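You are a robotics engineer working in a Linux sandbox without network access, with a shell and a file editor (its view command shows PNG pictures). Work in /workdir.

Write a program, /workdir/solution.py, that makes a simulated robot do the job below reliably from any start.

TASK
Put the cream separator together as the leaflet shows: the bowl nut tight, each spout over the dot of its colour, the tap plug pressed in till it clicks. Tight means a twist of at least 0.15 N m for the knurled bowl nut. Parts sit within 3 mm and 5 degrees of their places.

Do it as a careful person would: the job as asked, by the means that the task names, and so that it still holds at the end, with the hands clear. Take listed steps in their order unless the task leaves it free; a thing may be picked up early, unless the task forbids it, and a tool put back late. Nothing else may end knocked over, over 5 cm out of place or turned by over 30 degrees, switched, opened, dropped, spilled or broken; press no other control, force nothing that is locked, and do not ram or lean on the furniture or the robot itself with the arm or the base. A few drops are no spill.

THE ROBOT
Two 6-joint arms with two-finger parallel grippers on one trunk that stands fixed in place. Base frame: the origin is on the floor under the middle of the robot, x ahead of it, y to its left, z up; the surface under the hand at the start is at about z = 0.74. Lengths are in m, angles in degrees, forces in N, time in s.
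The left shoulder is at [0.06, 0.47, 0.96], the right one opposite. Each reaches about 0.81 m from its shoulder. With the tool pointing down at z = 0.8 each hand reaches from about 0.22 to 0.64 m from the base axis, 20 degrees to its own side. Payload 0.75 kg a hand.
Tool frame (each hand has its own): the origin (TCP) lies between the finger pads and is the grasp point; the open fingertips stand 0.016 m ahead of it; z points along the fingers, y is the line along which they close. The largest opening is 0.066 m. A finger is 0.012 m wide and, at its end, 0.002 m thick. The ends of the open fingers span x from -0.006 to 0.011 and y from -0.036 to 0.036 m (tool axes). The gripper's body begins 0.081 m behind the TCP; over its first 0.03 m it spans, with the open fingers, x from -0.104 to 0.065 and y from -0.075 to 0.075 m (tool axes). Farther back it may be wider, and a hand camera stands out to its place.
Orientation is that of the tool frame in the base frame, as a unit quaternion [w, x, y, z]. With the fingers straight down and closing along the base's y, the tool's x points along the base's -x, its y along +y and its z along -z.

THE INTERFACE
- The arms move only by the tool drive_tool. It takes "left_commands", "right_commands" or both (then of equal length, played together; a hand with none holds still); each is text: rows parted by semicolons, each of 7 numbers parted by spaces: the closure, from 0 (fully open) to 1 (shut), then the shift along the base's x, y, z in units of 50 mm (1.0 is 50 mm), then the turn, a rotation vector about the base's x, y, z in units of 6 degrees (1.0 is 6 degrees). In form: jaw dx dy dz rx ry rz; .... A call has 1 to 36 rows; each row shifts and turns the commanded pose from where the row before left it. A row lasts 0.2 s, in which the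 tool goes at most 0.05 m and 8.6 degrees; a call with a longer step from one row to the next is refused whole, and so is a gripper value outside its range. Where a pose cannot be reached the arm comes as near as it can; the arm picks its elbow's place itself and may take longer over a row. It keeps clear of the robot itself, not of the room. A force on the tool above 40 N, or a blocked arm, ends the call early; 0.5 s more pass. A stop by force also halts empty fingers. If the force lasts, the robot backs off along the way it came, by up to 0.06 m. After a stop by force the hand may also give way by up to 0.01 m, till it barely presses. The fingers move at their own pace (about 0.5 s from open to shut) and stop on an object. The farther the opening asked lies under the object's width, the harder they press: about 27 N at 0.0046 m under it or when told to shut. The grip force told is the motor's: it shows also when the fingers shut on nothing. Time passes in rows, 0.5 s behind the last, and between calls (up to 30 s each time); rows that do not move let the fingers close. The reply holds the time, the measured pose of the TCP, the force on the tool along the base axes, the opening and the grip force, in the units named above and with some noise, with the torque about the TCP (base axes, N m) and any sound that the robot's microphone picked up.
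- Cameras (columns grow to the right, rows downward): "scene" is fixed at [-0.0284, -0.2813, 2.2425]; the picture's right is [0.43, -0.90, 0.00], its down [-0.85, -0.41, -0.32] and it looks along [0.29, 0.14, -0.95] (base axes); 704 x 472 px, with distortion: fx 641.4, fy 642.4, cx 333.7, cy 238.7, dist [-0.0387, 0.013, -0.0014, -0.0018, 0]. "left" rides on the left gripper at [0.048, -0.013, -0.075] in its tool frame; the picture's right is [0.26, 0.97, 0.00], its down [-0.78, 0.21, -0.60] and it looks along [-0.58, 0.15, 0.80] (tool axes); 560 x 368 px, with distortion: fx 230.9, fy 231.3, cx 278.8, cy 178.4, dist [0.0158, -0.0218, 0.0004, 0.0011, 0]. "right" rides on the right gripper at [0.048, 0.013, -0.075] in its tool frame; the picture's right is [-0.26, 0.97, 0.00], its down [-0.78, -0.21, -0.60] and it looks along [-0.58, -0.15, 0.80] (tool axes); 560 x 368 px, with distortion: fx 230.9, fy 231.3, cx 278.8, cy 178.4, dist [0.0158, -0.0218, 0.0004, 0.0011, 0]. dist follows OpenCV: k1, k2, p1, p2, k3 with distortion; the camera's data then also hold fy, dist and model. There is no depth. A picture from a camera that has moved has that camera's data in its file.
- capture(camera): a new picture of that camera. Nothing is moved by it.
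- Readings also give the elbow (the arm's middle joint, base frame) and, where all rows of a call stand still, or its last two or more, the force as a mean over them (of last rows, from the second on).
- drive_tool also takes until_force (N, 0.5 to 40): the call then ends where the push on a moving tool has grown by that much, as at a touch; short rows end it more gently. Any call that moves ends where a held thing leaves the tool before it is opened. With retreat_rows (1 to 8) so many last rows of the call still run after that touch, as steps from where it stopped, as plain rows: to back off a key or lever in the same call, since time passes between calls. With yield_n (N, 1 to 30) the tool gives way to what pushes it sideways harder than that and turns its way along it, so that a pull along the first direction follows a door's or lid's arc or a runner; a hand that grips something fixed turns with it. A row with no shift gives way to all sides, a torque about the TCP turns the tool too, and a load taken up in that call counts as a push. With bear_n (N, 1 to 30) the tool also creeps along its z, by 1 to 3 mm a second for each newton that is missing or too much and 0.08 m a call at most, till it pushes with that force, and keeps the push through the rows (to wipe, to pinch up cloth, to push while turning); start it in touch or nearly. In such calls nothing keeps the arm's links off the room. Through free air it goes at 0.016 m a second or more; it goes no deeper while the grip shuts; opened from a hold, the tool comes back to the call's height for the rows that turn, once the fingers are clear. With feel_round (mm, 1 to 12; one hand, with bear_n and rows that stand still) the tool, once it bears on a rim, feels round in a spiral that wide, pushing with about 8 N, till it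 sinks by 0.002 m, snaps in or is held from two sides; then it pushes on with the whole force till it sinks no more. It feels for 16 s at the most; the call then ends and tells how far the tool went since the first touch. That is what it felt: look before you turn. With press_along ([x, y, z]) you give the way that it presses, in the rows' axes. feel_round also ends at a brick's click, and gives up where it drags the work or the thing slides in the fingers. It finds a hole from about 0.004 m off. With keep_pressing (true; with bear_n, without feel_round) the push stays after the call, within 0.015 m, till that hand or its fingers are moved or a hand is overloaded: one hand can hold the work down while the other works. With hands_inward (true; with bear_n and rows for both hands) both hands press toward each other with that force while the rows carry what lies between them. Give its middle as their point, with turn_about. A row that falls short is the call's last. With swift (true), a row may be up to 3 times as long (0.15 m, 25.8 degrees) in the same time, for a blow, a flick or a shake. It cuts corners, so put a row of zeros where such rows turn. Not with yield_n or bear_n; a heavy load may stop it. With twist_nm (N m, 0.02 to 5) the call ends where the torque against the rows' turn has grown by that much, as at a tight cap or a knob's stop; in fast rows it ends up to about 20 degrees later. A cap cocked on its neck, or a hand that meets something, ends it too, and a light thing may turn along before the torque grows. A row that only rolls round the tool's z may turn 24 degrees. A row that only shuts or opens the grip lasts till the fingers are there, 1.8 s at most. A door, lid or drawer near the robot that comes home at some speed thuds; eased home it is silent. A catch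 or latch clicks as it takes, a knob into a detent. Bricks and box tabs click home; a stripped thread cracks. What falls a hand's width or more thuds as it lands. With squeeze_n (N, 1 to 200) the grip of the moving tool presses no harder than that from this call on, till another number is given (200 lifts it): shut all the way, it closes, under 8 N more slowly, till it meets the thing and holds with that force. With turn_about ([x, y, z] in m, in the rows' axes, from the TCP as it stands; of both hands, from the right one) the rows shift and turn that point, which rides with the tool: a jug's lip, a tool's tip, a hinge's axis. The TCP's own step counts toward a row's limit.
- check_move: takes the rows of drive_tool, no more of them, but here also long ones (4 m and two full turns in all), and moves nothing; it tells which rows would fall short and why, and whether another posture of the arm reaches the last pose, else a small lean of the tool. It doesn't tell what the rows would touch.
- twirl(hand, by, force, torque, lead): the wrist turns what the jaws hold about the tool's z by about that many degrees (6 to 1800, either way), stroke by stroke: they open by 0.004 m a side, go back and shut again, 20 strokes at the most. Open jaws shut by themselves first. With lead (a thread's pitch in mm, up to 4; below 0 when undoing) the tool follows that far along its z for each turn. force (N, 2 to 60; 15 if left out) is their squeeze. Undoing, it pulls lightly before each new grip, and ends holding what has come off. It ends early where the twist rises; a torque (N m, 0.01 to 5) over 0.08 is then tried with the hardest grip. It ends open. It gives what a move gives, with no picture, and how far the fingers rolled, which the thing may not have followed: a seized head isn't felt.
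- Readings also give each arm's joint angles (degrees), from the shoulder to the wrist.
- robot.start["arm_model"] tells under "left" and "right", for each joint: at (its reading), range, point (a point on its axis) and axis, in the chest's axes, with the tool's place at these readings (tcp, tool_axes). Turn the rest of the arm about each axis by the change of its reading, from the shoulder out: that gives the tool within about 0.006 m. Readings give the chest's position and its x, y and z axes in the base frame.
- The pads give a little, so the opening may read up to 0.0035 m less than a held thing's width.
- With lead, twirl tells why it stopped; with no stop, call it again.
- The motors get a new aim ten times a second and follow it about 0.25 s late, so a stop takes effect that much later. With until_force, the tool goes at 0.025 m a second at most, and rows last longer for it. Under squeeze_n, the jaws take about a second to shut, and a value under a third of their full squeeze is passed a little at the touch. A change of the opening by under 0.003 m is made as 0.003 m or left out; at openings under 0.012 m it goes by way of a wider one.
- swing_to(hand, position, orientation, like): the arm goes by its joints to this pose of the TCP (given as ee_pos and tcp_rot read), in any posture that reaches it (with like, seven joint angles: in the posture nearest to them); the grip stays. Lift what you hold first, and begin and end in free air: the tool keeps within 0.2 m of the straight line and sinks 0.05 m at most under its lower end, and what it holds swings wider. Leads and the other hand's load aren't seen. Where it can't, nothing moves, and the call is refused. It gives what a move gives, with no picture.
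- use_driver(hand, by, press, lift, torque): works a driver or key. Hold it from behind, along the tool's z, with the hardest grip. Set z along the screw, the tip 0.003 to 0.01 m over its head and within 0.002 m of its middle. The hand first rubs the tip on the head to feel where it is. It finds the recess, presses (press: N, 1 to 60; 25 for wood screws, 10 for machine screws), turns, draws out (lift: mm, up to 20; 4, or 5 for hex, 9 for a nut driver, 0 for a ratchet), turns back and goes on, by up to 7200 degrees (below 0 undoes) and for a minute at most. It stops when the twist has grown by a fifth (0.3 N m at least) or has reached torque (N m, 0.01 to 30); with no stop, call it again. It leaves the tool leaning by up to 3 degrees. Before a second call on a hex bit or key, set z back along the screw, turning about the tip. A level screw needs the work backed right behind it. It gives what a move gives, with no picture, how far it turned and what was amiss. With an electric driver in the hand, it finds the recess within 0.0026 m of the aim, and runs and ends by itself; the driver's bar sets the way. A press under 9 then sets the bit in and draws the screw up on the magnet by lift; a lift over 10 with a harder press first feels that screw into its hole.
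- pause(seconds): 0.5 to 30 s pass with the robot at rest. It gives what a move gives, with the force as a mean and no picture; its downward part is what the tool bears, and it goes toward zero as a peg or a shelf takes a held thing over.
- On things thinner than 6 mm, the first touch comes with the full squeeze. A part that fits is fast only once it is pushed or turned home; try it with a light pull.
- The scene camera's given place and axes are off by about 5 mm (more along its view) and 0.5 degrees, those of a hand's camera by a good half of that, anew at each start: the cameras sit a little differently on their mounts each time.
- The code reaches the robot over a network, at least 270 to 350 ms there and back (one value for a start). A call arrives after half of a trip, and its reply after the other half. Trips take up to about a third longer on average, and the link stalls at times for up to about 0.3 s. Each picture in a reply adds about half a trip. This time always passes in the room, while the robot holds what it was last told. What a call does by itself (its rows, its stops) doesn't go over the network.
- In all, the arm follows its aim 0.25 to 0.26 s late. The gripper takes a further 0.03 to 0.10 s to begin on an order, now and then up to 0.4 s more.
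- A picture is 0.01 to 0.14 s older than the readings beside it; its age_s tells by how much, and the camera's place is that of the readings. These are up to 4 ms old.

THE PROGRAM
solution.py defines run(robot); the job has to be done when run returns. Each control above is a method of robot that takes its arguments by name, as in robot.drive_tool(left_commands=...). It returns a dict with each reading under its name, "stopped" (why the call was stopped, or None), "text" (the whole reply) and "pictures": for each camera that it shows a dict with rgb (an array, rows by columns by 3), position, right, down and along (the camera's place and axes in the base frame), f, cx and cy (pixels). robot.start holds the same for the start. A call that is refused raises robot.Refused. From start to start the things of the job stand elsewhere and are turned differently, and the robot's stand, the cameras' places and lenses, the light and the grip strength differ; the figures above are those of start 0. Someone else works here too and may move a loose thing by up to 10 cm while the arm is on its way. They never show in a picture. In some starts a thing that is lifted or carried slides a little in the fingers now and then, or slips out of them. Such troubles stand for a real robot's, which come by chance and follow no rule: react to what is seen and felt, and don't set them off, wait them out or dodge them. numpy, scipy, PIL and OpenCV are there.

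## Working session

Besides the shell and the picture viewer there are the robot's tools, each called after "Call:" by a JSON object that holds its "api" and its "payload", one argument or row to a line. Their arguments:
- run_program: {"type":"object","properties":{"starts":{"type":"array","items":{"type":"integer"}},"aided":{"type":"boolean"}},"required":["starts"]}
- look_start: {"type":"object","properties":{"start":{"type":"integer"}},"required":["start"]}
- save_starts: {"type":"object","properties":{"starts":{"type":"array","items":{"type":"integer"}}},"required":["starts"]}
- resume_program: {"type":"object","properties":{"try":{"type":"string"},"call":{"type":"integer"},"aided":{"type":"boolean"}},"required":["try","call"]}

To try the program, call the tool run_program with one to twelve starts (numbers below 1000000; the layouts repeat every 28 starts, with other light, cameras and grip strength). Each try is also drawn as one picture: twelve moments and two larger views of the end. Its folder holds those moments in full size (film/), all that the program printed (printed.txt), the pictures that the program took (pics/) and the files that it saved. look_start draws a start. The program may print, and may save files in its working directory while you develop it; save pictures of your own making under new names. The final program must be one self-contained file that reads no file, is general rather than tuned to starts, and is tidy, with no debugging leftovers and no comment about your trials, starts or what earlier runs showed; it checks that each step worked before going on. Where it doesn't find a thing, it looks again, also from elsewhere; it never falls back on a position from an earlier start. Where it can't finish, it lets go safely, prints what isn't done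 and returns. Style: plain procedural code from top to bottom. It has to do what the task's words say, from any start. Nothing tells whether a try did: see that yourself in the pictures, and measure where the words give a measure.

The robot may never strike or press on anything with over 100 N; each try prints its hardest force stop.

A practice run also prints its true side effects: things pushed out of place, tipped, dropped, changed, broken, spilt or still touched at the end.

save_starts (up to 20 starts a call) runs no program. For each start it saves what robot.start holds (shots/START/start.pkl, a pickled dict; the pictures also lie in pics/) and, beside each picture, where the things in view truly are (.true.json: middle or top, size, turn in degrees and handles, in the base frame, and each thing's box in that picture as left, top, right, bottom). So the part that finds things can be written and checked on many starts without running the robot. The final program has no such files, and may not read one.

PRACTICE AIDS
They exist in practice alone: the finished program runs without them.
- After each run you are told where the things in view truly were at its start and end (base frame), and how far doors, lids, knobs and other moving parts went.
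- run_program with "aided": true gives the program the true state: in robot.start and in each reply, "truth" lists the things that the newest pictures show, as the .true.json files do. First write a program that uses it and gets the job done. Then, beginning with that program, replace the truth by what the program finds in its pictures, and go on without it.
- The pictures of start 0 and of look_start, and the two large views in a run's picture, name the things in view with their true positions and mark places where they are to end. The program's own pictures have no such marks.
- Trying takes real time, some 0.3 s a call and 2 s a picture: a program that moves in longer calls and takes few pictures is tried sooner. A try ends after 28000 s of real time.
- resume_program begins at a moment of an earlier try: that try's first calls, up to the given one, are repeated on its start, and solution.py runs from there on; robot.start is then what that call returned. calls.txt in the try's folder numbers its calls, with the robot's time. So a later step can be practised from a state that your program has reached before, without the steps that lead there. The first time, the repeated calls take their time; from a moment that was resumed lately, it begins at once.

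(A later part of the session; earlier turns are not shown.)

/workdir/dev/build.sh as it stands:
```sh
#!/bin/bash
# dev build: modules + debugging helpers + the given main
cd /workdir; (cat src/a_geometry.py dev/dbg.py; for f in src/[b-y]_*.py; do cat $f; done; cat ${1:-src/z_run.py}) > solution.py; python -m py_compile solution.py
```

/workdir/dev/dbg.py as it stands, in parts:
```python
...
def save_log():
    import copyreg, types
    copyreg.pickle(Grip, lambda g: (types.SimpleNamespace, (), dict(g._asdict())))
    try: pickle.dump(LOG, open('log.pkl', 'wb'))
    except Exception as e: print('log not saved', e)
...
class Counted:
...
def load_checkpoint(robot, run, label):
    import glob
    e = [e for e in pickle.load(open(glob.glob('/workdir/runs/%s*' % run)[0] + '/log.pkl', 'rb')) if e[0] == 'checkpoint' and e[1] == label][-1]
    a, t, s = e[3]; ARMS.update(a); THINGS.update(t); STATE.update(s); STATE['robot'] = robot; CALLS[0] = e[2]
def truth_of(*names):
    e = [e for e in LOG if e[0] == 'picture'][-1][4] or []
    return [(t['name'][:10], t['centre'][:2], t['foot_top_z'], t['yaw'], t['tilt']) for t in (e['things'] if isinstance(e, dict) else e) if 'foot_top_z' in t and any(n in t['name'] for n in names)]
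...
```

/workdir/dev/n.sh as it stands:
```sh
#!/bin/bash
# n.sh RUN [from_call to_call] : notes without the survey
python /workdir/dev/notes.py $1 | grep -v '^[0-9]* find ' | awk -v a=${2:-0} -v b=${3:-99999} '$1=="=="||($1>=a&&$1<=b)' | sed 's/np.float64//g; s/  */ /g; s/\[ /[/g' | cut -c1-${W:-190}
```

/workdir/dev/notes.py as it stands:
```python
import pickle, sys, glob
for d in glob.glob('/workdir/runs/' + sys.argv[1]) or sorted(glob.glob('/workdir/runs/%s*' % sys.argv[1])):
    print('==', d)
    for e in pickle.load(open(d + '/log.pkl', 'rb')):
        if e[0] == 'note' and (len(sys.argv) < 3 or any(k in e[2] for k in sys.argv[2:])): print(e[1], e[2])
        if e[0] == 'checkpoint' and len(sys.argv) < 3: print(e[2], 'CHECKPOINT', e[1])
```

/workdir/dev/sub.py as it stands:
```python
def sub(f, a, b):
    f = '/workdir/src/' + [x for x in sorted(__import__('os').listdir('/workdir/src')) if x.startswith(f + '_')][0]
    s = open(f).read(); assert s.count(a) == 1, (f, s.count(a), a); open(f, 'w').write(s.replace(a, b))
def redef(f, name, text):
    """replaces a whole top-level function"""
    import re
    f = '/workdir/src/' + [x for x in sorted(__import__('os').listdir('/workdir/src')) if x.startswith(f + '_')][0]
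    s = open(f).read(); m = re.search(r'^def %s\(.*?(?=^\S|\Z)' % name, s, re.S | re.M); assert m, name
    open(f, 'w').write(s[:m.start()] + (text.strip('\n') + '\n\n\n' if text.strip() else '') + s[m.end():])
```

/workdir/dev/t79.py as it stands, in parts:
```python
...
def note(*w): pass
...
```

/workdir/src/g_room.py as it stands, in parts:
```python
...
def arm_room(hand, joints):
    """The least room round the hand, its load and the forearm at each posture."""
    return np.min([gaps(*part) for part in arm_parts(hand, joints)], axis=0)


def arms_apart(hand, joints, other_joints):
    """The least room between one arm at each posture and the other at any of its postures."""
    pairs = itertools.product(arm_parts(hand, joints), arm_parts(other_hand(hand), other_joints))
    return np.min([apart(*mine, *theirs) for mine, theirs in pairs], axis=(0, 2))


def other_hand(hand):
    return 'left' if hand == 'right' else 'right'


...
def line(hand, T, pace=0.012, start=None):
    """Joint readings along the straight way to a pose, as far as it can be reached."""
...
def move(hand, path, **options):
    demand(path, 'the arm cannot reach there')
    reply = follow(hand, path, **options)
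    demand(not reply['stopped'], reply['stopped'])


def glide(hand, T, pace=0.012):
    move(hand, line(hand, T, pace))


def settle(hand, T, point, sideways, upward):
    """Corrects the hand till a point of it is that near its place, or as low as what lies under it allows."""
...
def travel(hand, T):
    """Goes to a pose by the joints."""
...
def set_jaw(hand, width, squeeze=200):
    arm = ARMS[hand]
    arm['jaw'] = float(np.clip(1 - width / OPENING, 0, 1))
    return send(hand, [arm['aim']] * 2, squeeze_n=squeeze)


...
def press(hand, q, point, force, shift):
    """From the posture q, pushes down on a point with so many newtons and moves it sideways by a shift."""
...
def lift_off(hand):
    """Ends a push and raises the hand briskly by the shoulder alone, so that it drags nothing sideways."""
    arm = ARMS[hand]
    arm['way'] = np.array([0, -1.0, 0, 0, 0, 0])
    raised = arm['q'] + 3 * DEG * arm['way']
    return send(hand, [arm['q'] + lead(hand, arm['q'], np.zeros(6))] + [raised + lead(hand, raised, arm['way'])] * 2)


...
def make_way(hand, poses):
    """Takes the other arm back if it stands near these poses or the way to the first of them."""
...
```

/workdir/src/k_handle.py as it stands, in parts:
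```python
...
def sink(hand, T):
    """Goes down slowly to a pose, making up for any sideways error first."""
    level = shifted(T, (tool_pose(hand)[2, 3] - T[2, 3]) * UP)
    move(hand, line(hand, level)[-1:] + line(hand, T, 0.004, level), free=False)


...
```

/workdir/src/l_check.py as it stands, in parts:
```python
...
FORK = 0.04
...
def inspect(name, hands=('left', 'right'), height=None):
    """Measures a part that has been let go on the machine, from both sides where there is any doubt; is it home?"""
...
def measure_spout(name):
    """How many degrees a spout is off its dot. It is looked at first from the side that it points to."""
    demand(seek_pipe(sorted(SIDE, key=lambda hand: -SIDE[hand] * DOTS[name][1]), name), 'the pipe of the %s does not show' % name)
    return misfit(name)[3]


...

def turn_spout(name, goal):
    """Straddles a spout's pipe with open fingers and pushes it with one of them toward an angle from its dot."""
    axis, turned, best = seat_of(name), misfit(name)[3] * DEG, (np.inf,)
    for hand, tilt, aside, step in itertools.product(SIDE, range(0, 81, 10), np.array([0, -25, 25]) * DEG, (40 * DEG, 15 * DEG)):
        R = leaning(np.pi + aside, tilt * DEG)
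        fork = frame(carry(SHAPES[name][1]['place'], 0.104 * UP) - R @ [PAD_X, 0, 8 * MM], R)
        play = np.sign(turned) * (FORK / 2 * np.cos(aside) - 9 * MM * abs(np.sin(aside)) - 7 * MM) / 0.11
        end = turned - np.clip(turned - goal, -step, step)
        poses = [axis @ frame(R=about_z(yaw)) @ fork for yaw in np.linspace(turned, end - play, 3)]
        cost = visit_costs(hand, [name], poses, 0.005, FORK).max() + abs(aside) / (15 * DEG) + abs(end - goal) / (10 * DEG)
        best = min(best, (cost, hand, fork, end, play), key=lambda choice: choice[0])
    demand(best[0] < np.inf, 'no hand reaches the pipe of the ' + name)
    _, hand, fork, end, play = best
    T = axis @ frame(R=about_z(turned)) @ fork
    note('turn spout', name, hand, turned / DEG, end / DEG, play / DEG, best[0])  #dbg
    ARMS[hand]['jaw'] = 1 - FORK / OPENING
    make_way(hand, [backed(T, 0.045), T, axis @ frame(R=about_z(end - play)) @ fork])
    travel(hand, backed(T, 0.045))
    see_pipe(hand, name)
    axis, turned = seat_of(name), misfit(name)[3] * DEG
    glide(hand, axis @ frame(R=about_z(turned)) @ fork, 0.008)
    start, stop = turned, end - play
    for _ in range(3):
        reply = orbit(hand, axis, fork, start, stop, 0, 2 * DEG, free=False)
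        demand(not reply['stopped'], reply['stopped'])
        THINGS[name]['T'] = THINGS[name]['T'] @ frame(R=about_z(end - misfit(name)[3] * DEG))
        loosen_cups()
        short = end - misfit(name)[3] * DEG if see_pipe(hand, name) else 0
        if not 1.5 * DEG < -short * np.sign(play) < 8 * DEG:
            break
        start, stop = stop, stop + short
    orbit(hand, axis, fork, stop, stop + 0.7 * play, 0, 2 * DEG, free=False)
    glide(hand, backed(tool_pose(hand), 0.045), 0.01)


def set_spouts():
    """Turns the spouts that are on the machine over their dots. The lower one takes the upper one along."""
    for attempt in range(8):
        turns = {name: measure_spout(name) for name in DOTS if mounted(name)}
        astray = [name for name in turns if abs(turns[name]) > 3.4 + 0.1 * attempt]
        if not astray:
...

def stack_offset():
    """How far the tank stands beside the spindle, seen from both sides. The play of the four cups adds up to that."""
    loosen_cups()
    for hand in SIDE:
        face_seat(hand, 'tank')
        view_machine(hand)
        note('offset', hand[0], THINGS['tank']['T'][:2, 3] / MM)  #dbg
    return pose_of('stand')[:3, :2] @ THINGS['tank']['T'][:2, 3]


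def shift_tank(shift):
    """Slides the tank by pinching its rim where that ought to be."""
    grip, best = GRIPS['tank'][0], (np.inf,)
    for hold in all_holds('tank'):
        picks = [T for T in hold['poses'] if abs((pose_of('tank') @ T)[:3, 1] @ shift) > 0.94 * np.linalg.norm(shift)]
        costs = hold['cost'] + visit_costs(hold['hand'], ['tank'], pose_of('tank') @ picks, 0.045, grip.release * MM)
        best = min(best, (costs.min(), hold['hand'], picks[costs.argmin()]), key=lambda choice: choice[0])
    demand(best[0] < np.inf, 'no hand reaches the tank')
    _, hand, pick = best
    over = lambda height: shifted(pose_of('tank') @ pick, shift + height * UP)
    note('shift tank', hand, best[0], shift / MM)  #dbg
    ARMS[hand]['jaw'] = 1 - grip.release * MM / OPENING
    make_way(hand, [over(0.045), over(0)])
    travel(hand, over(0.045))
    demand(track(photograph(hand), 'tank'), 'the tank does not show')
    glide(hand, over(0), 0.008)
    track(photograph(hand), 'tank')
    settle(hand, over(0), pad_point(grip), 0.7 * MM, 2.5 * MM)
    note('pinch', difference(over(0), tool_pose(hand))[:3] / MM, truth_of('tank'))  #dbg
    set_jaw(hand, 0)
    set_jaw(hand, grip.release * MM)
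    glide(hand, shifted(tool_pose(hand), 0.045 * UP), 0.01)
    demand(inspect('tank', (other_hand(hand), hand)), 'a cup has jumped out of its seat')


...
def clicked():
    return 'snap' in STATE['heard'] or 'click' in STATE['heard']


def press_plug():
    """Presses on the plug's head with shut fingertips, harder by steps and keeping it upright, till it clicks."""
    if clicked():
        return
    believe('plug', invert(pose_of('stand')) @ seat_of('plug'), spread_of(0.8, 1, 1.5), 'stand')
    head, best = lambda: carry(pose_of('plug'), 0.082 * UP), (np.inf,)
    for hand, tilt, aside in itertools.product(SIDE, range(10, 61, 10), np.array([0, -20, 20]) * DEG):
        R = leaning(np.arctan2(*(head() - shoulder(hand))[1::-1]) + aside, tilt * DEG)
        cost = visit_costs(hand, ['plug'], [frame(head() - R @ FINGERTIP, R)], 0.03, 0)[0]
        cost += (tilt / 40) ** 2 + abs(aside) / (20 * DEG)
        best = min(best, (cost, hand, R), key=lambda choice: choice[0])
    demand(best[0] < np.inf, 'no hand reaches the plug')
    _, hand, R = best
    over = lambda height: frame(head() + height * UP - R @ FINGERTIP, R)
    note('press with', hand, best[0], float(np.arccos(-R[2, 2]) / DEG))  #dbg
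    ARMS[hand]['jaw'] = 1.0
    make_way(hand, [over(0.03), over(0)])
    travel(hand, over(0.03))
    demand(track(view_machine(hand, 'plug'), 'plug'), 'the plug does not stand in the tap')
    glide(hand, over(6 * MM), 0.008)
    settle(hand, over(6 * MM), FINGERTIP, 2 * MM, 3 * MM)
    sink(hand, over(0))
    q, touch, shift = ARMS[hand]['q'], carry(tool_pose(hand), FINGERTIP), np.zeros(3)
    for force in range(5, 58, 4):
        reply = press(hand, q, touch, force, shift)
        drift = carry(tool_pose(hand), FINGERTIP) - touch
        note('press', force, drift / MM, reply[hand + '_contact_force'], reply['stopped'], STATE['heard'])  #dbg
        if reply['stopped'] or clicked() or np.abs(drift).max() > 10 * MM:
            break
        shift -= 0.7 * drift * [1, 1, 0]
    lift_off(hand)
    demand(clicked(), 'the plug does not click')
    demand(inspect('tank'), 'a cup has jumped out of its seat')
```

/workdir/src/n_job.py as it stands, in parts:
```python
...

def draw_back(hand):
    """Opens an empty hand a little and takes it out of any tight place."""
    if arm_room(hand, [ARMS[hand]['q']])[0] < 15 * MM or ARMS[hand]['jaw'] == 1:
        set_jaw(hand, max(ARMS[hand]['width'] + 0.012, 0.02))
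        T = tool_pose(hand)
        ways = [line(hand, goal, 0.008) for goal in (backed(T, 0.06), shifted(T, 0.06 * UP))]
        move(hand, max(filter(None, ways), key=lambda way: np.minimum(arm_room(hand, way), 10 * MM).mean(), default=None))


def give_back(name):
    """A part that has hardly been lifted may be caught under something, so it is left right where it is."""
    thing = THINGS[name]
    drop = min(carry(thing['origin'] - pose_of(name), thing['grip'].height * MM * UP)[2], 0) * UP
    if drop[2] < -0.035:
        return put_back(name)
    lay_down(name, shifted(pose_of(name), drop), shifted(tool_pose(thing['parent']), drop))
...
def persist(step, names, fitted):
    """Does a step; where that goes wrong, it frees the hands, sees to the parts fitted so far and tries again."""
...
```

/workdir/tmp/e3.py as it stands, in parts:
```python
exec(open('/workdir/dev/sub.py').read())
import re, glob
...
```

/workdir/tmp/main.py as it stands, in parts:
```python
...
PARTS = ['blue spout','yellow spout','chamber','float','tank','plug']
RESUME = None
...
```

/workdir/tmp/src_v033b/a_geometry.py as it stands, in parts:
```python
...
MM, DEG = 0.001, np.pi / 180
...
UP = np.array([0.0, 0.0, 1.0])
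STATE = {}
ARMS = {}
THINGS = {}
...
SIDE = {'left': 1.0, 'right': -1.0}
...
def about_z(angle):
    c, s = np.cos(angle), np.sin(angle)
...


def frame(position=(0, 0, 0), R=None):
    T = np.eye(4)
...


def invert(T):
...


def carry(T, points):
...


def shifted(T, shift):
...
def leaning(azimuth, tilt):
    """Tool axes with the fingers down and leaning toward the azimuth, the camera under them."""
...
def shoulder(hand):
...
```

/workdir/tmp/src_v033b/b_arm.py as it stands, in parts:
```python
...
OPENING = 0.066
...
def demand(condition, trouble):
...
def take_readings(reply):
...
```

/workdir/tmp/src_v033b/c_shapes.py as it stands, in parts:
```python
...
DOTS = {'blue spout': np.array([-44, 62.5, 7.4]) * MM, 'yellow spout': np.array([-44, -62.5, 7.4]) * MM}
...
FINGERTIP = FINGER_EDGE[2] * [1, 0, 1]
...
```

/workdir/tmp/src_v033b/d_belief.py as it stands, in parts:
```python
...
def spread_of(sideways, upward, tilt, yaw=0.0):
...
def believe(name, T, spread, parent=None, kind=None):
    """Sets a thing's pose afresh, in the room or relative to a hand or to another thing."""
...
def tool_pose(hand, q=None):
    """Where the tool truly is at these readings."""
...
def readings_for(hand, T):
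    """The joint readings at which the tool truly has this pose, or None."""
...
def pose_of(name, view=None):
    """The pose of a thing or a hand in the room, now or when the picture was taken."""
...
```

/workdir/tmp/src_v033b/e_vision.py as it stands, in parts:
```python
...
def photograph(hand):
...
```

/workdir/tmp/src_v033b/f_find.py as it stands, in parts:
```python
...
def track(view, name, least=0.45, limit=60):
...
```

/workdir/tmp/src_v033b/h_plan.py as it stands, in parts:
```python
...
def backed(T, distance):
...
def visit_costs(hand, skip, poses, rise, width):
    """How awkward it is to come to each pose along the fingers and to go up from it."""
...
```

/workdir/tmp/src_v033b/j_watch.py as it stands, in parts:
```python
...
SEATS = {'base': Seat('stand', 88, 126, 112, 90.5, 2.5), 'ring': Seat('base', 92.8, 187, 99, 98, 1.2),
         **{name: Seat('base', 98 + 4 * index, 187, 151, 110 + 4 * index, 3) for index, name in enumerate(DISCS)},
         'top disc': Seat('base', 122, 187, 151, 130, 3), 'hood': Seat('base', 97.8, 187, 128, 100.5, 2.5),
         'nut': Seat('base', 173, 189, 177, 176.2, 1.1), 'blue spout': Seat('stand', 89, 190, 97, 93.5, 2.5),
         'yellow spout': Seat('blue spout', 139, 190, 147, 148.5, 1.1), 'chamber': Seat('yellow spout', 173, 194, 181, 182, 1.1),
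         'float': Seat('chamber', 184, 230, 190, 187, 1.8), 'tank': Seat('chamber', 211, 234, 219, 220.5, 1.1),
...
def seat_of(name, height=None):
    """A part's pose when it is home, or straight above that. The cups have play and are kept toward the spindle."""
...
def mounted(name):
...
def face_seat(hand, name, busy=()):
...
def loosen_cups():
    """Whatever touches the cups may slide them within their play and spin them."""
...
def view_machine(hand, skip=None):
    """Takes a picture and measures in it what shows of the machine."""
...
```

```bash
cd /workdir; python3 - <<'E'
exec(open('/workdir/dev/sub.py').read())
for n in ('stack_offset','shift_tank','true_up'): redef('l',n,'')
sub('l',"""def turn_spout(name, goal):
    \"\"\"Straddles a spout's pipe with open fingers and pushes it with one of them toward an angle from its dot.\"\"\"
""",'''def fingertip(hand):
    return carry(tool_pose(hand), FINGERTIP)


def touch_plug(hands, busy=()):
    """Sets a hand's shut fingertips on the plug's head, clear of the other's poses of work; gives that hand, if one can."""
    believe('plug', invert(pose_of('stand')) @ seat_of('plug'), spread_of(0.8, 1, 1.5), 'stand')
    over = lambda R, height: frame(carry(pose_of('plug'), 0.082 * UP) + height * UP - R @ FINGERTIP, R)
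    best = np.inf, None, None
    for hand, tilt, aside in itertools.product(hands, range(10, 61, 10), np.array([0, -20, 20]) * DEG):
        R = leaning(np.arctan2(*(pose_of('plug')[:3, 3] - shoulder(hand))[1::-1]) + aside, tilt * DEG)
        cost = visit_costs(hand, ['plug'], [over(R, 0)], 0.03, 0)[0] + (tilt / 40) ** 2 + abs(aside) / (20 * DEG)
        if cost < best[0] and all(arms_apart(hand, [readings_for(hand, over(R, 0))], [q])[0] > 0.025 for q in busy):
            best = cost, hand, R
    _, hand, R = best
    if hand:
        note('press with', hand, best[0], float(np.arccos(-R[2, 2]) / DEG))  #dbg
        ARMS[hand]['jaw'] = 1.0
        make_way(hand, [over(R, 0.03), over(R, 0)])
        travel(hand, over(R, 0.03))
        demand(track(view_machine(hand, 'plug'), 'plug'), 'the plug does not stand in the tap')
        glide(hand, over(R, 6 * MM), 0.008)
        settle(hand, over(R, 6 * MM), FINGERTIP, 2 * MM, 3 * MM)
        sink(hand, over(R, 0))
    return hand


def turn_spout(name, goal):
    """Straddles a spout's pipe with open fingers and pushes it with one of them toward an angle from its dot.

    Once the plug is in, the other hand rests on it and so keeps the cups in their seats.
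    """
''')
sub('l',"""    ARMS[hand]['jaw'] = 1 - FORK / OPENING
    make_way(hand, [backed(T, 0.045), T, axis @ frame(R=about_z(end - play)) @ fork])
    travel(hand, backed(T, 0.045))
""","""    busy = [backed(T, 0.045), T, axis @ frame(R=about_z(end - play)) @ fork]
    ARMS[hand]['jaw'] = 1 - FORK / OPENING
    make_way(hand, busy)
    travel(hand, busy[0])
    keeper = mounted('plug') and touch_plug([other_hand(hand)], [readings_for(hand, pose) for pose in busy])
    if keeper:
        press(keeper, ARMS[keeper]['q'], fingertip(keeper), 3, np.zeros(3))
    travel(hand, busy[0])
""")
sub('l',"""    glide(hand, backed(tool_pose(hand), 0.045), 0.01)


def set_spouts""","""    glide(hand, backed(tool_pose(hand), 0.045), 0.01)
    if keeper:
        take_readings(STATE['robot'].pause(seconds=3))
        photograph(hand); note('KEPT', truth_of('spout', 'tank'))  #dbg
        lift_off(keeper)


def set_spouts""")
redef('l','press_plug','''
def press_plug():
    """Presses on the plug's head with shut fingertips, harder by steps and keeping it upright, till it clicks."""
    if clicked():
        return
    hand = touch_plug(SIDE)
    demand(hand, 'no hand reaches the plug')
    q, touch, shift = ARMS[hand]['q'], fingertip(hand), np.zeros(3)
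    for force in range(5, 58, 4):
        reply = press(hand, q, touch, force, shift)
        drift = fingertip(hand) - touch
        note('press', force, drift / MM, reply[hand + '_contact_force'], reply['stopped'], STATE['heard'])  #dbg
        if reply['stopped'] or clicked() or np.abs(drift).max() > 10 * MM:
            break
        shift -= 0.7 * drift * [1, 1, 0]
    lift_off(hand)
    demand(clicked(), 'the plug does not click')
    demand(inspect('tank'), 'a cup has jumped out of its seat')


def stack_offset():
    """How far the tank stands beside the spindle, seen from both sides. The play of the four cups adds up to that."""
    loosen_cups()
    for hand in SIDE:
        face_seat(hand, 'tank')
        view_machine(hand)
    return pose_of('stand')[:3, :2] @ THINGS['tank']['T'][:2, 3]


def slide_tank(step):
    """Draws the tank sideways with fingertips on the plug."""
    hand = touch_plug(SIDE)
    demand(hand, 'no hand reaches the plug')
    q, touch, shift, short = ARMS[hand]['q'], fingertip(hand), np.zeros(3), np.zeros(3)
    for _ in range(7):
        shift += 0.8 * short
        reply = press(hand, q, touch, 6, shift)
        short = (touch + step - fingertip(hand)) * [1, 1, 0]
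        note('slide', step / MM, short / MM, reply[hand + '_contact_force'])  #dbg
        if reply['stopped'] or np.linalg.norm(short) < 0.6 * MM:
            break
    lift_off(hand)
    demand(inspect('tank'), 'a cup has jumped out of its seat')


def true_up():
    """Leaves the spouts over their dots and the tank over the spindle."""
    for attempt in range(5):
        set_spouts()
        offset = stack_offset()
        note('OFFSET', offset / MM, truth_of('tank', 'spout'))  #dbg
        if np.linalg.norm(offset) < (2.1 + 0.2 * attempt) * MM:
            return
        slide_tank(-0.8 * offset)
    raise RuntimeError('the tank stays beside the spindle')
''')
redef('n','draw_back','''
def draw_back(hand):
    """Opens an empty hand a little and takes it out of any tight place, as far as the way is free."""
    room = arm_room(hand, [ARMS[hand]['q']])[0]
    if room < 15 * MM or ARMS[hand]['jaw'] == 1:
        set_jaw(hand, max(ARMS[hand]['width'] + 0.012, 0.02))
        T, least, ways = tool_pose(hand), min(arm_room(hand, [ARMS[hand]['q']])[0], 6 * MM) - 3 * MM, []
        for way in filter(None, (line(hand, goal, 0.008) for goal in (backed(T, 0.06), shifted(T, 0.06 * UP)))):
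            rooms = arm_room(hand, way)
            free = np.cumprod(rooms > least).sum()
            ways.append((np.minimum(rooms[:free] - least, 15 * MM).sum(), way[:free]))
        way = max(ways, key=lambda choice: choice[0], default=(0, None))[1]
        if way:
            move(hand, way)
''')
sub('n',"""    room = arm_room(hand, [ARMS[hand]['q']])[0]
    if room < 15 * MM or""","""    if arm_room(hand, [ARMS[hand]['q']])[0] < 15 * MM or""")
E
cat > dev/xturn.py <<'E'
def run(robot):
    robot = Counted(robot)
    try:
        load_checkpoint(robot, *RESUME)
        for name in list(SEATS):
            if name not in PARTS: del SEATS[name]
        for i in range(ROUNDS):
            name = list(DOTS)[i % 2]
            measure_spout(name)
            note('ROUND', i)
            turn_spout(name, (12, -12, -12, 12)[i % 4] * DEG)
            note('after', inspect('tank'), truth_of('spout', 'tank'))
            persist(true_up, (), PARTS)
            note('DONE', truth_of('spout', 'tank')); save_log()
    except Exception as e:
        import traceback; note('CRASH', traceback.format_exc()); print('CRASH', repr(e))
    save_log()
E
W=100 dev/n.sh 034_start51 0 999 | grep CHECK | tail -n 3;  W=100 dev/n.sh 034_start81 0 999 | grep CHECK | tail -n 3
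```

```text
213 CHECKPOINT 8 fit the plug
222 CHECKPOINT 9 press in the plug
228 CHECKPOINT 10 centre the cups and check the spouts
189 CHECKPOINT 8 fit the plug
200 CHECKPOINT 9 press in the plug
211 CHECKPOINT 10 centre the cups and check the spouts
```

```bash
cd /workdir; ls; wc -l src/*; cat src/l_check.py
```

```text
__pycache__
dev
pics
runs
shots
solution.py
src
start0
tmp
   130 src/a_geometry.py
    76 src/b_arm.py
    54 src/c_shapes.py
   132 src/d_belief.py
   388 src/e_vision.py
   296 src/f_find.py
   269 src/g_room.py
   122 src/h_plan.py
    98 src/i_survey.py
   158 src/j_watch.py
   340 src/k_handle.py
   248 src/l_check.py
   140 src/m_nut.py
   124 src/n_job.py
    31 src/z_run.py
  2606 total
# ---------------------------------------------------------------- checking and setting right

FORK = 0.04


def is_home(name, height):
    """Whether a part sits in its place. Till it is pressed, the plug stands loosely in the tap."""
    off, above, tilt, _ = misfit(name, height)
    limits = {'ring': (3.5, 2.8, 1.4), 'float': (2.8, 4, 5), 'plug': (4, 6, 9)}.get(name, (2.8, 2, 3))
    return mounted(name) and (np.abs([off, above, tilt]) < limits).all()


def ring_redness(view, T):
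    """How much of the ring's top shows red if it lies at this pose."""
    points = carry(invert(camera_pose(view)) @ T, np.array([carry(way, np.array([32.4, 0, 4.8]) * MM) for way in TURNS]))
    points = points[uncovered(view, 'ring', points)]
    return pixel_values(tint_map(view, 'red'), project(view, points)).sum() / (len(points) + 1)


def fit_ring(view):
    """Measures the ring on the machine. It may hang on the edge beside its groove or lie anywhere round the column."""
    if ring_redness(view, pose_of('ring')) < 0.7:
        shifts = [np.array([x, y, 4]) * MM for x, y in itertools.product(range(-18, 19, 2), repeat=2) if np.hypot(x, y) < 19]
        shares = np.array([ring_redness(view, shifted(seat_of('ring'), shift)) for shift in shifts])
        if shares.max() < 0.6:
            return None
        shift = np.average(shifts, 0, np.exp(30 * shares))
        believe('ring', invert(pose_of('stand')) @ shifted(seat_of('ring'), shift), spread_of(2, 1.5, 2), 'stand')
    fit = hunt(view, 'ring', THINGS['ring']['T'][:3, 3], 0.45, 1.5, 3)
    return fit if ring_redness(view, pose_of('ring')) > 0.6 else None


def measure_seated(view, name):
    """Fits a part near its seat; None if it does not show there."""
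    if name == 'ring':
        return fit_ring(view)
    fit = name in DOTS and fit_pipe(view, name, 0.55) or track(view, name, 0.55)
    return fit or hunt(view, name, THINGS[name]['T'][:3, 3], 0.45, 4, 6)


def inspect(name, hands=('left', 'right'), height=None):
    """Measures a part that has been let go on the machine, from both sides where there is any doubt; is it home?"""
    below, dropped = pose_of(SEATS[name].onto), name in missing()
    T = frame(below[:3, 3], turn(np.cross(pose_of('stand')[:3, 2], below[:3, 2]))) @ frame(-below[:3, 3]) @ seat_of(name, height)
    believe(name, invert(pose_of('stand')) @ T, spread_of(1.5, 1.5, 1.5, 4 if name in DOTS else 0), 'stand')
    loosen_cups()
    seen = False
    for hand in hands:
        face_seat(hand, name)
        view = view_machine(hand, name)
        fit = measure_seated(view, name)
        seen = seen or fit is not None
        note('inspect', hand[0], name, fit and fit['quality'], view['fits'], misfit(name))  #dbg
        if seen and is_home(name, height) and not dropped:
            break
    THINGS[name]['lost'] = not seen
    return is_home(name, height)


def fit_pipe(view, name, least=0.4):
    """Measures a spout with its turn, helped by its colour where it has swung far; None if the pipe does not show."""
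    thing, start = THINGS[name], THINGS[name]['T']
    loosen_turn(name, 3 * DEG, start[:3, 3])
    swung, sureness = pipe_yaw(view, name, pose_of(name), 100)
    for yaw in [swung, 0] if sureness > 0.55 else [0]:
        thing['T'] = start @ frame(R=about_z(yaw))
        fit = fit_pose(view, name)
        note('pipe', view['hand'][0], name, yaw / DEG, float(sureness), fit and (round(float(fit['quality']), 2), len(fit['outlying']), round(float(fit['outlying'].sum()), 1)))  #dbg
        if fit and len(fit['outlying']) > 14 and fit['outlying'].mean() > 0.5 and accept(view, name, fit, least):
            note('turned', name, misfit(name))  #dbg
            return fit


def see_pipe(hand, name):
    return fit_pipe(view_machine(hand, name), name)


def seek_pipe(hands, name):
    """Measures a spout's turn from where the hands are, else from wherever its pipe shows best."""
    for hand, reach in itertools.product(hands, (None, 0.03, 0.11)):
        if reach:
            take_post(hand, carry(pose_of(name), [0.06, 0, 0.03]), reach, lambda view: pipe_merit(view, name))
        if pipe_merit(blank_view(hand, ARMS[hand]['q'], ARMS[hand]['width']), name) > 4.7 and see_pipe(hand, name):
            return True
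    return False


def measure_spout(name):
    """How many degrees a spout is off its dot. It is looked at first from the side that it points to."""
    demand(seek_pipe(sorted(SIDE, key=lambda hand: -SIDE[hand] * DOTS[name][1]), name), 'the pipe of the %s does not show' % name)
    return misfit(name)[3]


def orbit(hand, axis, grip, start, end, drop=0.0, pace=8 * DEG, **options):
    """Leads a grip round an upright axis from one angle to another."""
    parts = eased(int(abs(end - start) / pace) + 2)
    path = [readings_for(hand, axis @ frame(-part * drop * UP, about_z(start + part * (end - start))) @ grip) for part in parts]
    demand(all(q is not None for q in path), 'the arm cannot reach there')
    return follow(hand, path, **options)


def fingertip(hand):
    return carry(tool_pose(hand), FINGERTIP)


def touch_plug(hands, busy=()):
    """Sets a hand's shut fingertips on the plug's head, clear of the other's poses of work; gives that hand, if one can."""
    believe('plug', invert(pose_of('stand')) @ seat_of('plug'), spread_of(0.8, 1, 1.5), 'stand')
    over = lambda R, height: frame(carry(pose_of('plug'), 0.082 * UP) + height * UP - R @ FINGERTIP, R)
    best = np.inf, None, None
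    for hand, tilt, aside in itertools.product(hands, range(10, 61, 10), np.array([0, -20, 20]) * DEG):
        R = leaning(np.arctan2(*(pose_of('plug')[:3, 3] - shoulder(hand))[1::-1]) + aside, tilt * DEG)
        cost = visit_costs(hand, ['plug'], [over(R, 0)], 0.03, 0)[0] + (tilt / 40) ** 2 + abs(aside) / (20 * DEG)
        if cost < best[0] and all(arms_apart(hand, [readings_for(hand, over(R, 0))], [q])[0] > 0.025 for q in busy):
            best = cost, hand, R
    _, hand, R = best
    if hand:
        note('press with', hand, best[0], float(np.arccos(-R[2, 2]) / DEG))  #dbg
        ARMS[hand]['jaw'] = 1.0
        make_way(hand, [over(R, 0.03), over(R, 0)])
        travel(hand, over(R, 0.03))
        demand(track(view_machine(hand, 'plug'), 'plug'), 'the plug does not stand in the tap')
        glide(hand, over(R, 6 * MM), 0.008)
        settle(hand, over(R, 6 * MM), FINGERTIP, 2 * MM, 3 * MM)
        sink(hand, over(R, 0))
    return hand


def turn_spout(name, goal):
    """Straddles a spout's pipe with open fingers and pushes it with one of them toward an angle from its dot.

    Once the plug is in, the other hand rests on it and so keeps the cups in their seats.
    """
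    axis, turned, best = seat_of(name), misfit(name)[3] * DEG, (np.inf,)
    for hand, tilt, aside, step in itertools.product(SIDE, range(0, 81, 10), np.array([0, -25, 25]) * DEG, (40 * DEG, 15 * DEG)):
        R = leaning(np.pi + aside, tilt * DEG)
        fork = frame(carry(SHAPES[name][1]['place'], 0.104 * UP) - R @ [PAD_X, 0, 8 * MM], R)
        play = np.sign(turned) * (FORK / 2 * np.cos(aside) - 9 * MM * abs(np.sin(aside)) - 7 * MM) / 0.11
        end = turned - np.clip(turned - goal, -step, step)
        poses = [axis @ frame(R=about_z(yaw)) @ fork for yaw in np.linspace(turned, end - play, 3)]
        cost = visit_costs(hand, [name], poses, 0.005, FORK).max() + abs(aside) / (15 * DEG) + abs(end - goal) / (10 * DEG)
        best = min(best, (cost, hand, fork, end, play), key=lambda choice: choice[0])
    demand(best[0] < np.inf, 'no hand reaches the pipe of the ' + name)
    _, hand, fork, end, play = best
    T = axis @ frame(R=about_z(turned)) @ fork
    note('turn spout', name, hand, turned / DEG, end / DEG, play / DEG, best[0])  #dbg
    busy = [backed(T, 0.045), T, axis @ frame(R=about_z(end - play)) @ fork]
    ARMS[hand]['jaw'] = 1 - FORK / OPENING
    make_way(hand, busy)
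    travel(hand, busy[0])
    keeper = mounted('plug') and touch_plug([other_hand(hand)], [readings_for(hand, pose) for pose in busy])
    if keeper:
        press(keeper, ARMS[keeper]['q'], fingertip(keeper), 3, np.zeros(3))
    travel(hand, busy[0])
    see_pipe(hand, name)
    axis, turned = seat_of(name), misfit(name)[3] * DEG
    glide(hand, axis @ frame(R=about_z(turned)) @ fork, 0.008)
    start, stop = turned, end - play
    for _ in range(3):
        reply = orbit(hand, axis, fork, start, stop, 0, 2 * DEG, free=False)
        demand(not reply['stopped'], reply['stopped'])
        THINGS[name]['T'] = THINGS[name]['T'] @ frame(R=about_z(end - misfit(name)[3] * DEG))
        loosen_cups()
        short = end - misfit(name)[3] * DEG if see_pipe(hand, name) else 0
        if not 1.5 * DEG < -short * np.sign(play) < 8 * DEG:
            break
        start, stop = stop, stop + short
    orbit(hand, axis, fork, stop, stop + 0.7 * play, 0, 2 * DEG, free=False)
    glide(hand, backed(tool_pose(hand), 0.045), 0.01)
    if keeper:
        take_readings(STATE['robot'].pause(seconds=3))
        photograph(hand); note('KEPT', truth_of('spout', 'tank'))  #dbg
        lift_off(keeper)


def set_spouts():
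    """Turns the spouts that are on the machine over their dots. The lower one takes the upper one along."""
    for attempt in range(8):
        turns = {name: measure_spout(name) for name in DOTS if mounted(name)}
        astray = [name for name in turns if abs(turns[name]) > 3.4 + 0.1 * attempt]
        if not astray:
            return
        lag = turns['blue spout'] - list(turns.values())[-1]
        turn_spout(astray[0], lag / 2 * DEG if abs(lag) < 4 and 'blue spout' in astray else 0)
        demand(inspect(list(filter(mounted, CUPS))[-1]), 'a cup has jumped out of its seat')
    raise RuntimeError('a spout stays off its dot')


def clicked():
    return 'snap' in STATE['heard'] or 'click' in STATE['heard']


def press_plug():
    """Presses on the plug's head with shut fingertips, harder by steps and keeping it upright, till it clicks."""
    if clicked():
        return
    hand = touch_plug(SIDE)
    demand(hand, 'no hand reaches the plug')
    q, touch, shift = ARMS[hand]['q'], fingertip(hand), np.zeros(3)
    for force in range(5, 58, 4):
        reply = press(hand, q, touch, force, shift)
        drift = fingertip(hand) - touch
        note('press', force, drift / MM, reply[hand + '_contact_force'], reply['stopped'], STATE['heard'])  #dbg
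        if reply['stopped'] or clicked() or np.abs(drift).max() > 10 * MM:
            break
        shift -= 0.7 * drift * [1, 1, 0]
    lift_off(hand)
    demand(clicked(), 'the plug does not click')
    demand(inspect('tank'), 'a cup has jumped out of its seat')


def stack_offset():
    """How far the tank stands beside the spindle, seen from both sides. The play of the four cups adds up to that."""
    loosen_cups()
    for hand in SIDE:
        face_seat(hand, 'tank')
        view_machine(hand)
    return pose_of('stand')[:3, :2] @ THINGS['tank']['T'][:2, 3]


def slide_tank(step):
    """Draws the tank sideways with fingertips on the plug."""
    hand = touch_plug(SIDE)
    demand(hand, 'no hand reaches the plug')
    q, touch, shift, short = ARMS[hand]['q'], fingertip(hand), np.zeros(3), np.zeros(3)
    for _ in range(7):
        shift += 0.8 * short
        reply = press(hand, q, touch, 6, shift)
        short = (touch + step - fingertip(hand)) * [1, 1, 0]
        note('slide', step / MM, short / MM, reply[hand + '_contact_force'])  #dbg
        if reply['stopped'] or np.linalg.norm(short) < 0.6 * MM:
            break
    lift_off(hand)
    demand(inspect('tank'), 'a cup has jumped out of its seat')


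def true_up():
    """Leaves the spouts over their dots and the tank over the spindle."""
    for attempt in range(5):
        set_spouts()
        offset = stack_offset()
        note('OFFSET', offset / MM, truth_of('tank', 'spout'))  #dbg
        if np.linalg.norm(offset) < (2.1 + 0.2 * attempt) * MM:
            return
        slide_tank(-0.8 * offset)
    raise RuntimeError('the tank stays beside the spindle')
```

```bash
cd /workdir; cat dev/xturn.py; cat dev/mk.sh; cat dev/um.sh; cat dev/n.sh; cat src/z_run.py; cat src/n_job.py
```

```text
def run(robot):
    robot = Counted(robot)
    try:
        load_checkpoint(robot, *RESUME)
        for name in list(SEATS):
            if name not in PARTS: del SEATS[name]
        for i in range(ROUNDS):
            name = list(DOTS)[i % 2]
            measure_spout(name)
            note('ROUND', i)
            turn_spout(name, (12, -12, -12, 12)[i % 4] * DEG)
            note('after', inspect('tank'), truth_of('spout', 'tank'))
            persist(true_up, (), PARTS)
            note('DONE', truth_of('spout', 'tank')); save_log()
    except Exception as e:
        import traceback; note('CRASH', traceback.format_exc()); print('CRASH', repr(e))
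    save_log()
#!/bin/bash
# mk.sh "python expr for PARTS" ["RESUME tuple"] : dev build
cd /workdir; (sed '/^def run(robot)/,$d' src/z_run.py; echo "PARTS = $1"; echo "RESUME = ${2:-None}"; cat ${MAIN:-dev/xmain.py}) > tmp/main.py; dev/build.sh tmp/main.py
python - <<P
s=open('/workdir/solution.py').read(); a="for attempt in range(8):\n        try:"; assert a in s
open('/workdir/solution.py','w').write(s.replace(a,a.replace("8",'${TRIES:-3}')))
P
#!/bin/bash
# the real flow with logs
cd /workdir; cat src/z_run.py dev/umain_tail.py > tmp/main.py; dev/build.sh tmp/main.py
#!/bin/bash
# n.sh RUN [from_call to_call] : notes without the survey
python /workdir/dev/notes.py $1 | grep -v '^[0-9]* find ' | awk -v a=${2:-0} -v b=${3:-99999} '$1=="=="||($1>=a&&$1<=b)' | sed 's/np.float64//g; s/  */ /g; s/\[ /[/g' | cut -c1-${W:-190}
def job_steps():
    """The job in the leaflet's order: what each step is to achieve, the step and its part."""
    for name in SEATS:
        if name == 'blue spout':
            yield 'bring the plug within reach', lay_out_plug, ()
        yield 'fit the ' + name, fit_part, (name,)
        if name == 'nut':
            yield 'tighten the nut', tighten, ()
        if name == 'plug':
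            yield 'press in the plug', press_plug, ()
        if name in DOTS:
            yield 'set the spouts over their dots', set_spouts, ()
    yield 'centre the cups and check the spouts', true_up, ()


def run(robot):
    start_up(robot)
    to_do, fitted = [('find the parts', survey, ())] + list(job_steps()), []
    try:
        while to_do:
            _, step, names = to_do[0]
            persist(step, names, fitted)
            fitted += names
            to_do.pop(0)
    except Exception as trouble:
        print('Stopped: %s. Not done: %s.' % (trouble, ', '.join(dict.fromkeys(aim for aim, _, _ in to_do))))
    for clear_away, arguments in (free_hands, ()), (park, ('right',)), (park, ('left',)):
        try:
            clear_away(*arguments)
        except Exception as trouble:
            print('The hands may not be clear: %s.' % trouble)
# ---------------------------------------------------------------- the job

def find_missing():
    for name in missing():
        demand(search(name), 'the %s is nowhere to be seen' % name)


def fit_part(name):
    """One try at bringing a part home from where it is."""
    if (name not in THINGS or THINGS[name]['parent'] == 'stand') and inspect(name):
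        return
    find_missing()
    if not mounted(name):
        bring_within_reach(name)
    plans = picking(name, homing(name), pose_of(name))
    demand(plans, 'no hand can bring it home')
    plan = plans[0]
    note('plan', name, plan['hand'], int(plan['tilt']), plan['cost'])  #dbg
    forget_load(name)
    take(name, plan)
    if name == 'plug':
        STATE['heard'] = ''
    put(name, plan)
    let_go(name, 'stand')
    demand(inspect(name, (other_hand(plan['hand']), plan['hand'])), 'it does not sit right')
    if name == 'hood':
        for inner in filter(mounted, DISCS + ['top disc', 'ring']):
            del THINGS[inner]


def forget_load(name):
    """The float rides in the chamber and the plug in the tank; they are looked for again when those are back."""
    load = {'chamber': 'float', 'tank': 'plug'}.get(name)
    if load in THINGS and THINGS[load]['parent'] == 'stand':
        del THINGS[load]


def take_off(name):
    """Takes a cup off the machine and back to its place on the table."""
    forget_load(name)
    goal = THINGS[name]['origin']
    plans = placing(name, picking(name, all_holds(name), pose_of(name)), goal, 0.05)
    demand(plans, 'no hand can take off the ' + name)
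    note('take off', name, plans[0]['hand'], plans[0]['cost'])  #dbg
    move_aside(name, dict(plans[0], goal=goal))


def mend_stack(fitted):
    """Where a cup has jumped out of its seat, takes off what lies on it and builds up again."""
    cups = [name for name in CUPS if name in fitted]
    on_machine = lambda name: THINGS[name]['parent'] == 'stand'
    if not cups or on_machine(cups[-1]) and inspect(cups[-1]):
        return
    first = next((name for name in cups if not (on_machine(name) and inspect(name))), cups[-1])
    note('MEND from', first)  #dbg
    upper = list(filter(on_machine, CUPS[CUPS.index(first) + 1:]))
    for name in upper:
        inspect(name)
    for name in filter(mounted, reversed(upper)):
        take_off(name)
    for name in fitted[fitted.index(first):]:
        fit_part(name)


def lay_out_plug():
    """The cups will be in the way later, so a plug that lies badly is moved before they go on."""
    find_missing()
    bring_within_reach('plug')


def draw_back(hand):
    """Opens an empty hand a little and takes it out of any tight place, as far as the way is free."""
    if arm_room(hand, [ARMS[hand]['q']])[0] < 15 * MM or ARMS[hand]['jaw'] == 1:
        set_jaw(hand, max(ARMS[hand]['width'] + 0.012, 0.02))
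        T, least, ways = tool_pose(hand), min(arm_room(hand, [ARMS[hand]['q']])[0], 6 * MM) - 3 * MM, []
        for way in filter(None, (line(hand, goal, 0.008) for goal in (backed(T, 0.06), shifted(T, 0.06 * UP)))):
            rooms = arm_room(hand, way)
            free = np.cumprod(rooms > least).sum()
            ways.append((np.minimum(rooms[:free] - least, 15 * MM).sum(), way[:free]))
        way = max(ways, key=lambda choice: choice[0], default=(0, None))[1]
        if way:
            move(hand, way)


def give_back(name):
    """A part that has hardly been lifted may be caught under something, so it is left right where it is."""
    thing = THINGS[name]
    drop = min(carry(thing['origin'] - pose_of(name), thing['grip'].height * MM * UP)[2], 0) * UP
    if drop[2] < -0.035:
        return put_back(name)
    lay_down(name, shifted(pose_of(name), drop), shifted(tool_pose(thing['parent']), drop))


def free_hands():
    """Empties the hands after a try that went wrong."""
    for hand in SIDE:
        relax(hand)
    for hand in sorted(SIDE, key=lambda hand: -tool_pose(hand)[2, 3]):
        name = held_by(hand)
        if name and is_holding(hand, THINGS[name]['grip']):
            give_back(name)
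            continue
        if name:
            over_machine = np.linalg.norm((pose_of(name) - pose_of('stand'))[:2, 3]) < 0.04
            adopt(name, 'stand' if over_machine else None)
            THINGS[name]['lost'] = True
        draw_back(hand)


def persist(step, names, fitted):
    """Does a step; where that goes wrong, it frees the hands, sees to the parts fitted so far and tries again."""
    for attempt in range(8):
        try:
            if attempt:
                free_hands()
                mend_stack(fitted)
            return step(*names)
        except Exception as error:
            trouble = error
            import traceback; note('TROUBLE', step.__name__, names, str(error), '' if isinstance(error, RuntimeError) else traceback.format_exc()); print(step.__name__, *names, error)  #dbg
            photograph('left'); photograph('right')  #dbg
    raise trouble
```

```bash
cd /workdir; MAIN=dev/xturn.py TRIES=8 dev/mk.sh "['blue spout','yellow spout','chamber','float','tank','plug']" "('034_start51','9 press in the plug')"; echo "ROUNDS = 8" >> solution.py; python -m pyflakes solution.py | head; ls runs/034_start51 | head -40; cat dev/xmain.py; tail -5 runs/034_start51/calls.txt
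```

```text
calls.txt
film
film.png
log.pkl
notes.pkl
pics
printed.txt
solution.py
def run(robot):
    robot = Counted(robot)
    try:
        if RESUME:
            load_checkpoint(robot, *RESUME)
        else:
            start_up(robot)
            survey()
            checkpoint('survey')
        for name in list(SEATS):
            if name not in PARTS: del SEATS[name]
        todo = list(job_steps())
        if RESUME and RESUME[1] != 'survey':
            todo = todo[int(RESUME[1].split()[0]) + 1:]
        first = len(list(job_steps())) - len(todo)
        for index, (aim, step, names) in enumerate(todo, first):
            persist(step, names, [n for _, _, ns in list(job_steps())[:index] for n in ns])
            note('DONE', aim, truth_of(*TRUTH.get(names[0], names)) if names else '')
            checkpoint('%d %s' % (index, aim))
            save_log()
    except Exception as e:
        import traceback; note('CRASH', traceback.format_exc()); print('CRASH', repr(e))
    try:
        free_hands(); park('right'); park('left')
    except Exception as e:
        import traceback; note('CRASH', traceback.format_exc()); print('CRASH', repr(e))
    save_log()
TRUTH = {'blue spout': ['skim'], 'yellow spout': ['spout'], 'chamber': ['chamber', 'spout'], 'tank': ['tank', 'spout'], 'plug': ['plug', 'tank'], 'top disc': ['brass']}
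228 503.3 s capture
229 505.1 s drive_tool
230 506.4 s drive_tool
231 510.2 s drive_tool
232 514.8 s drive_tool
python3.13: No module named pyflakes
```

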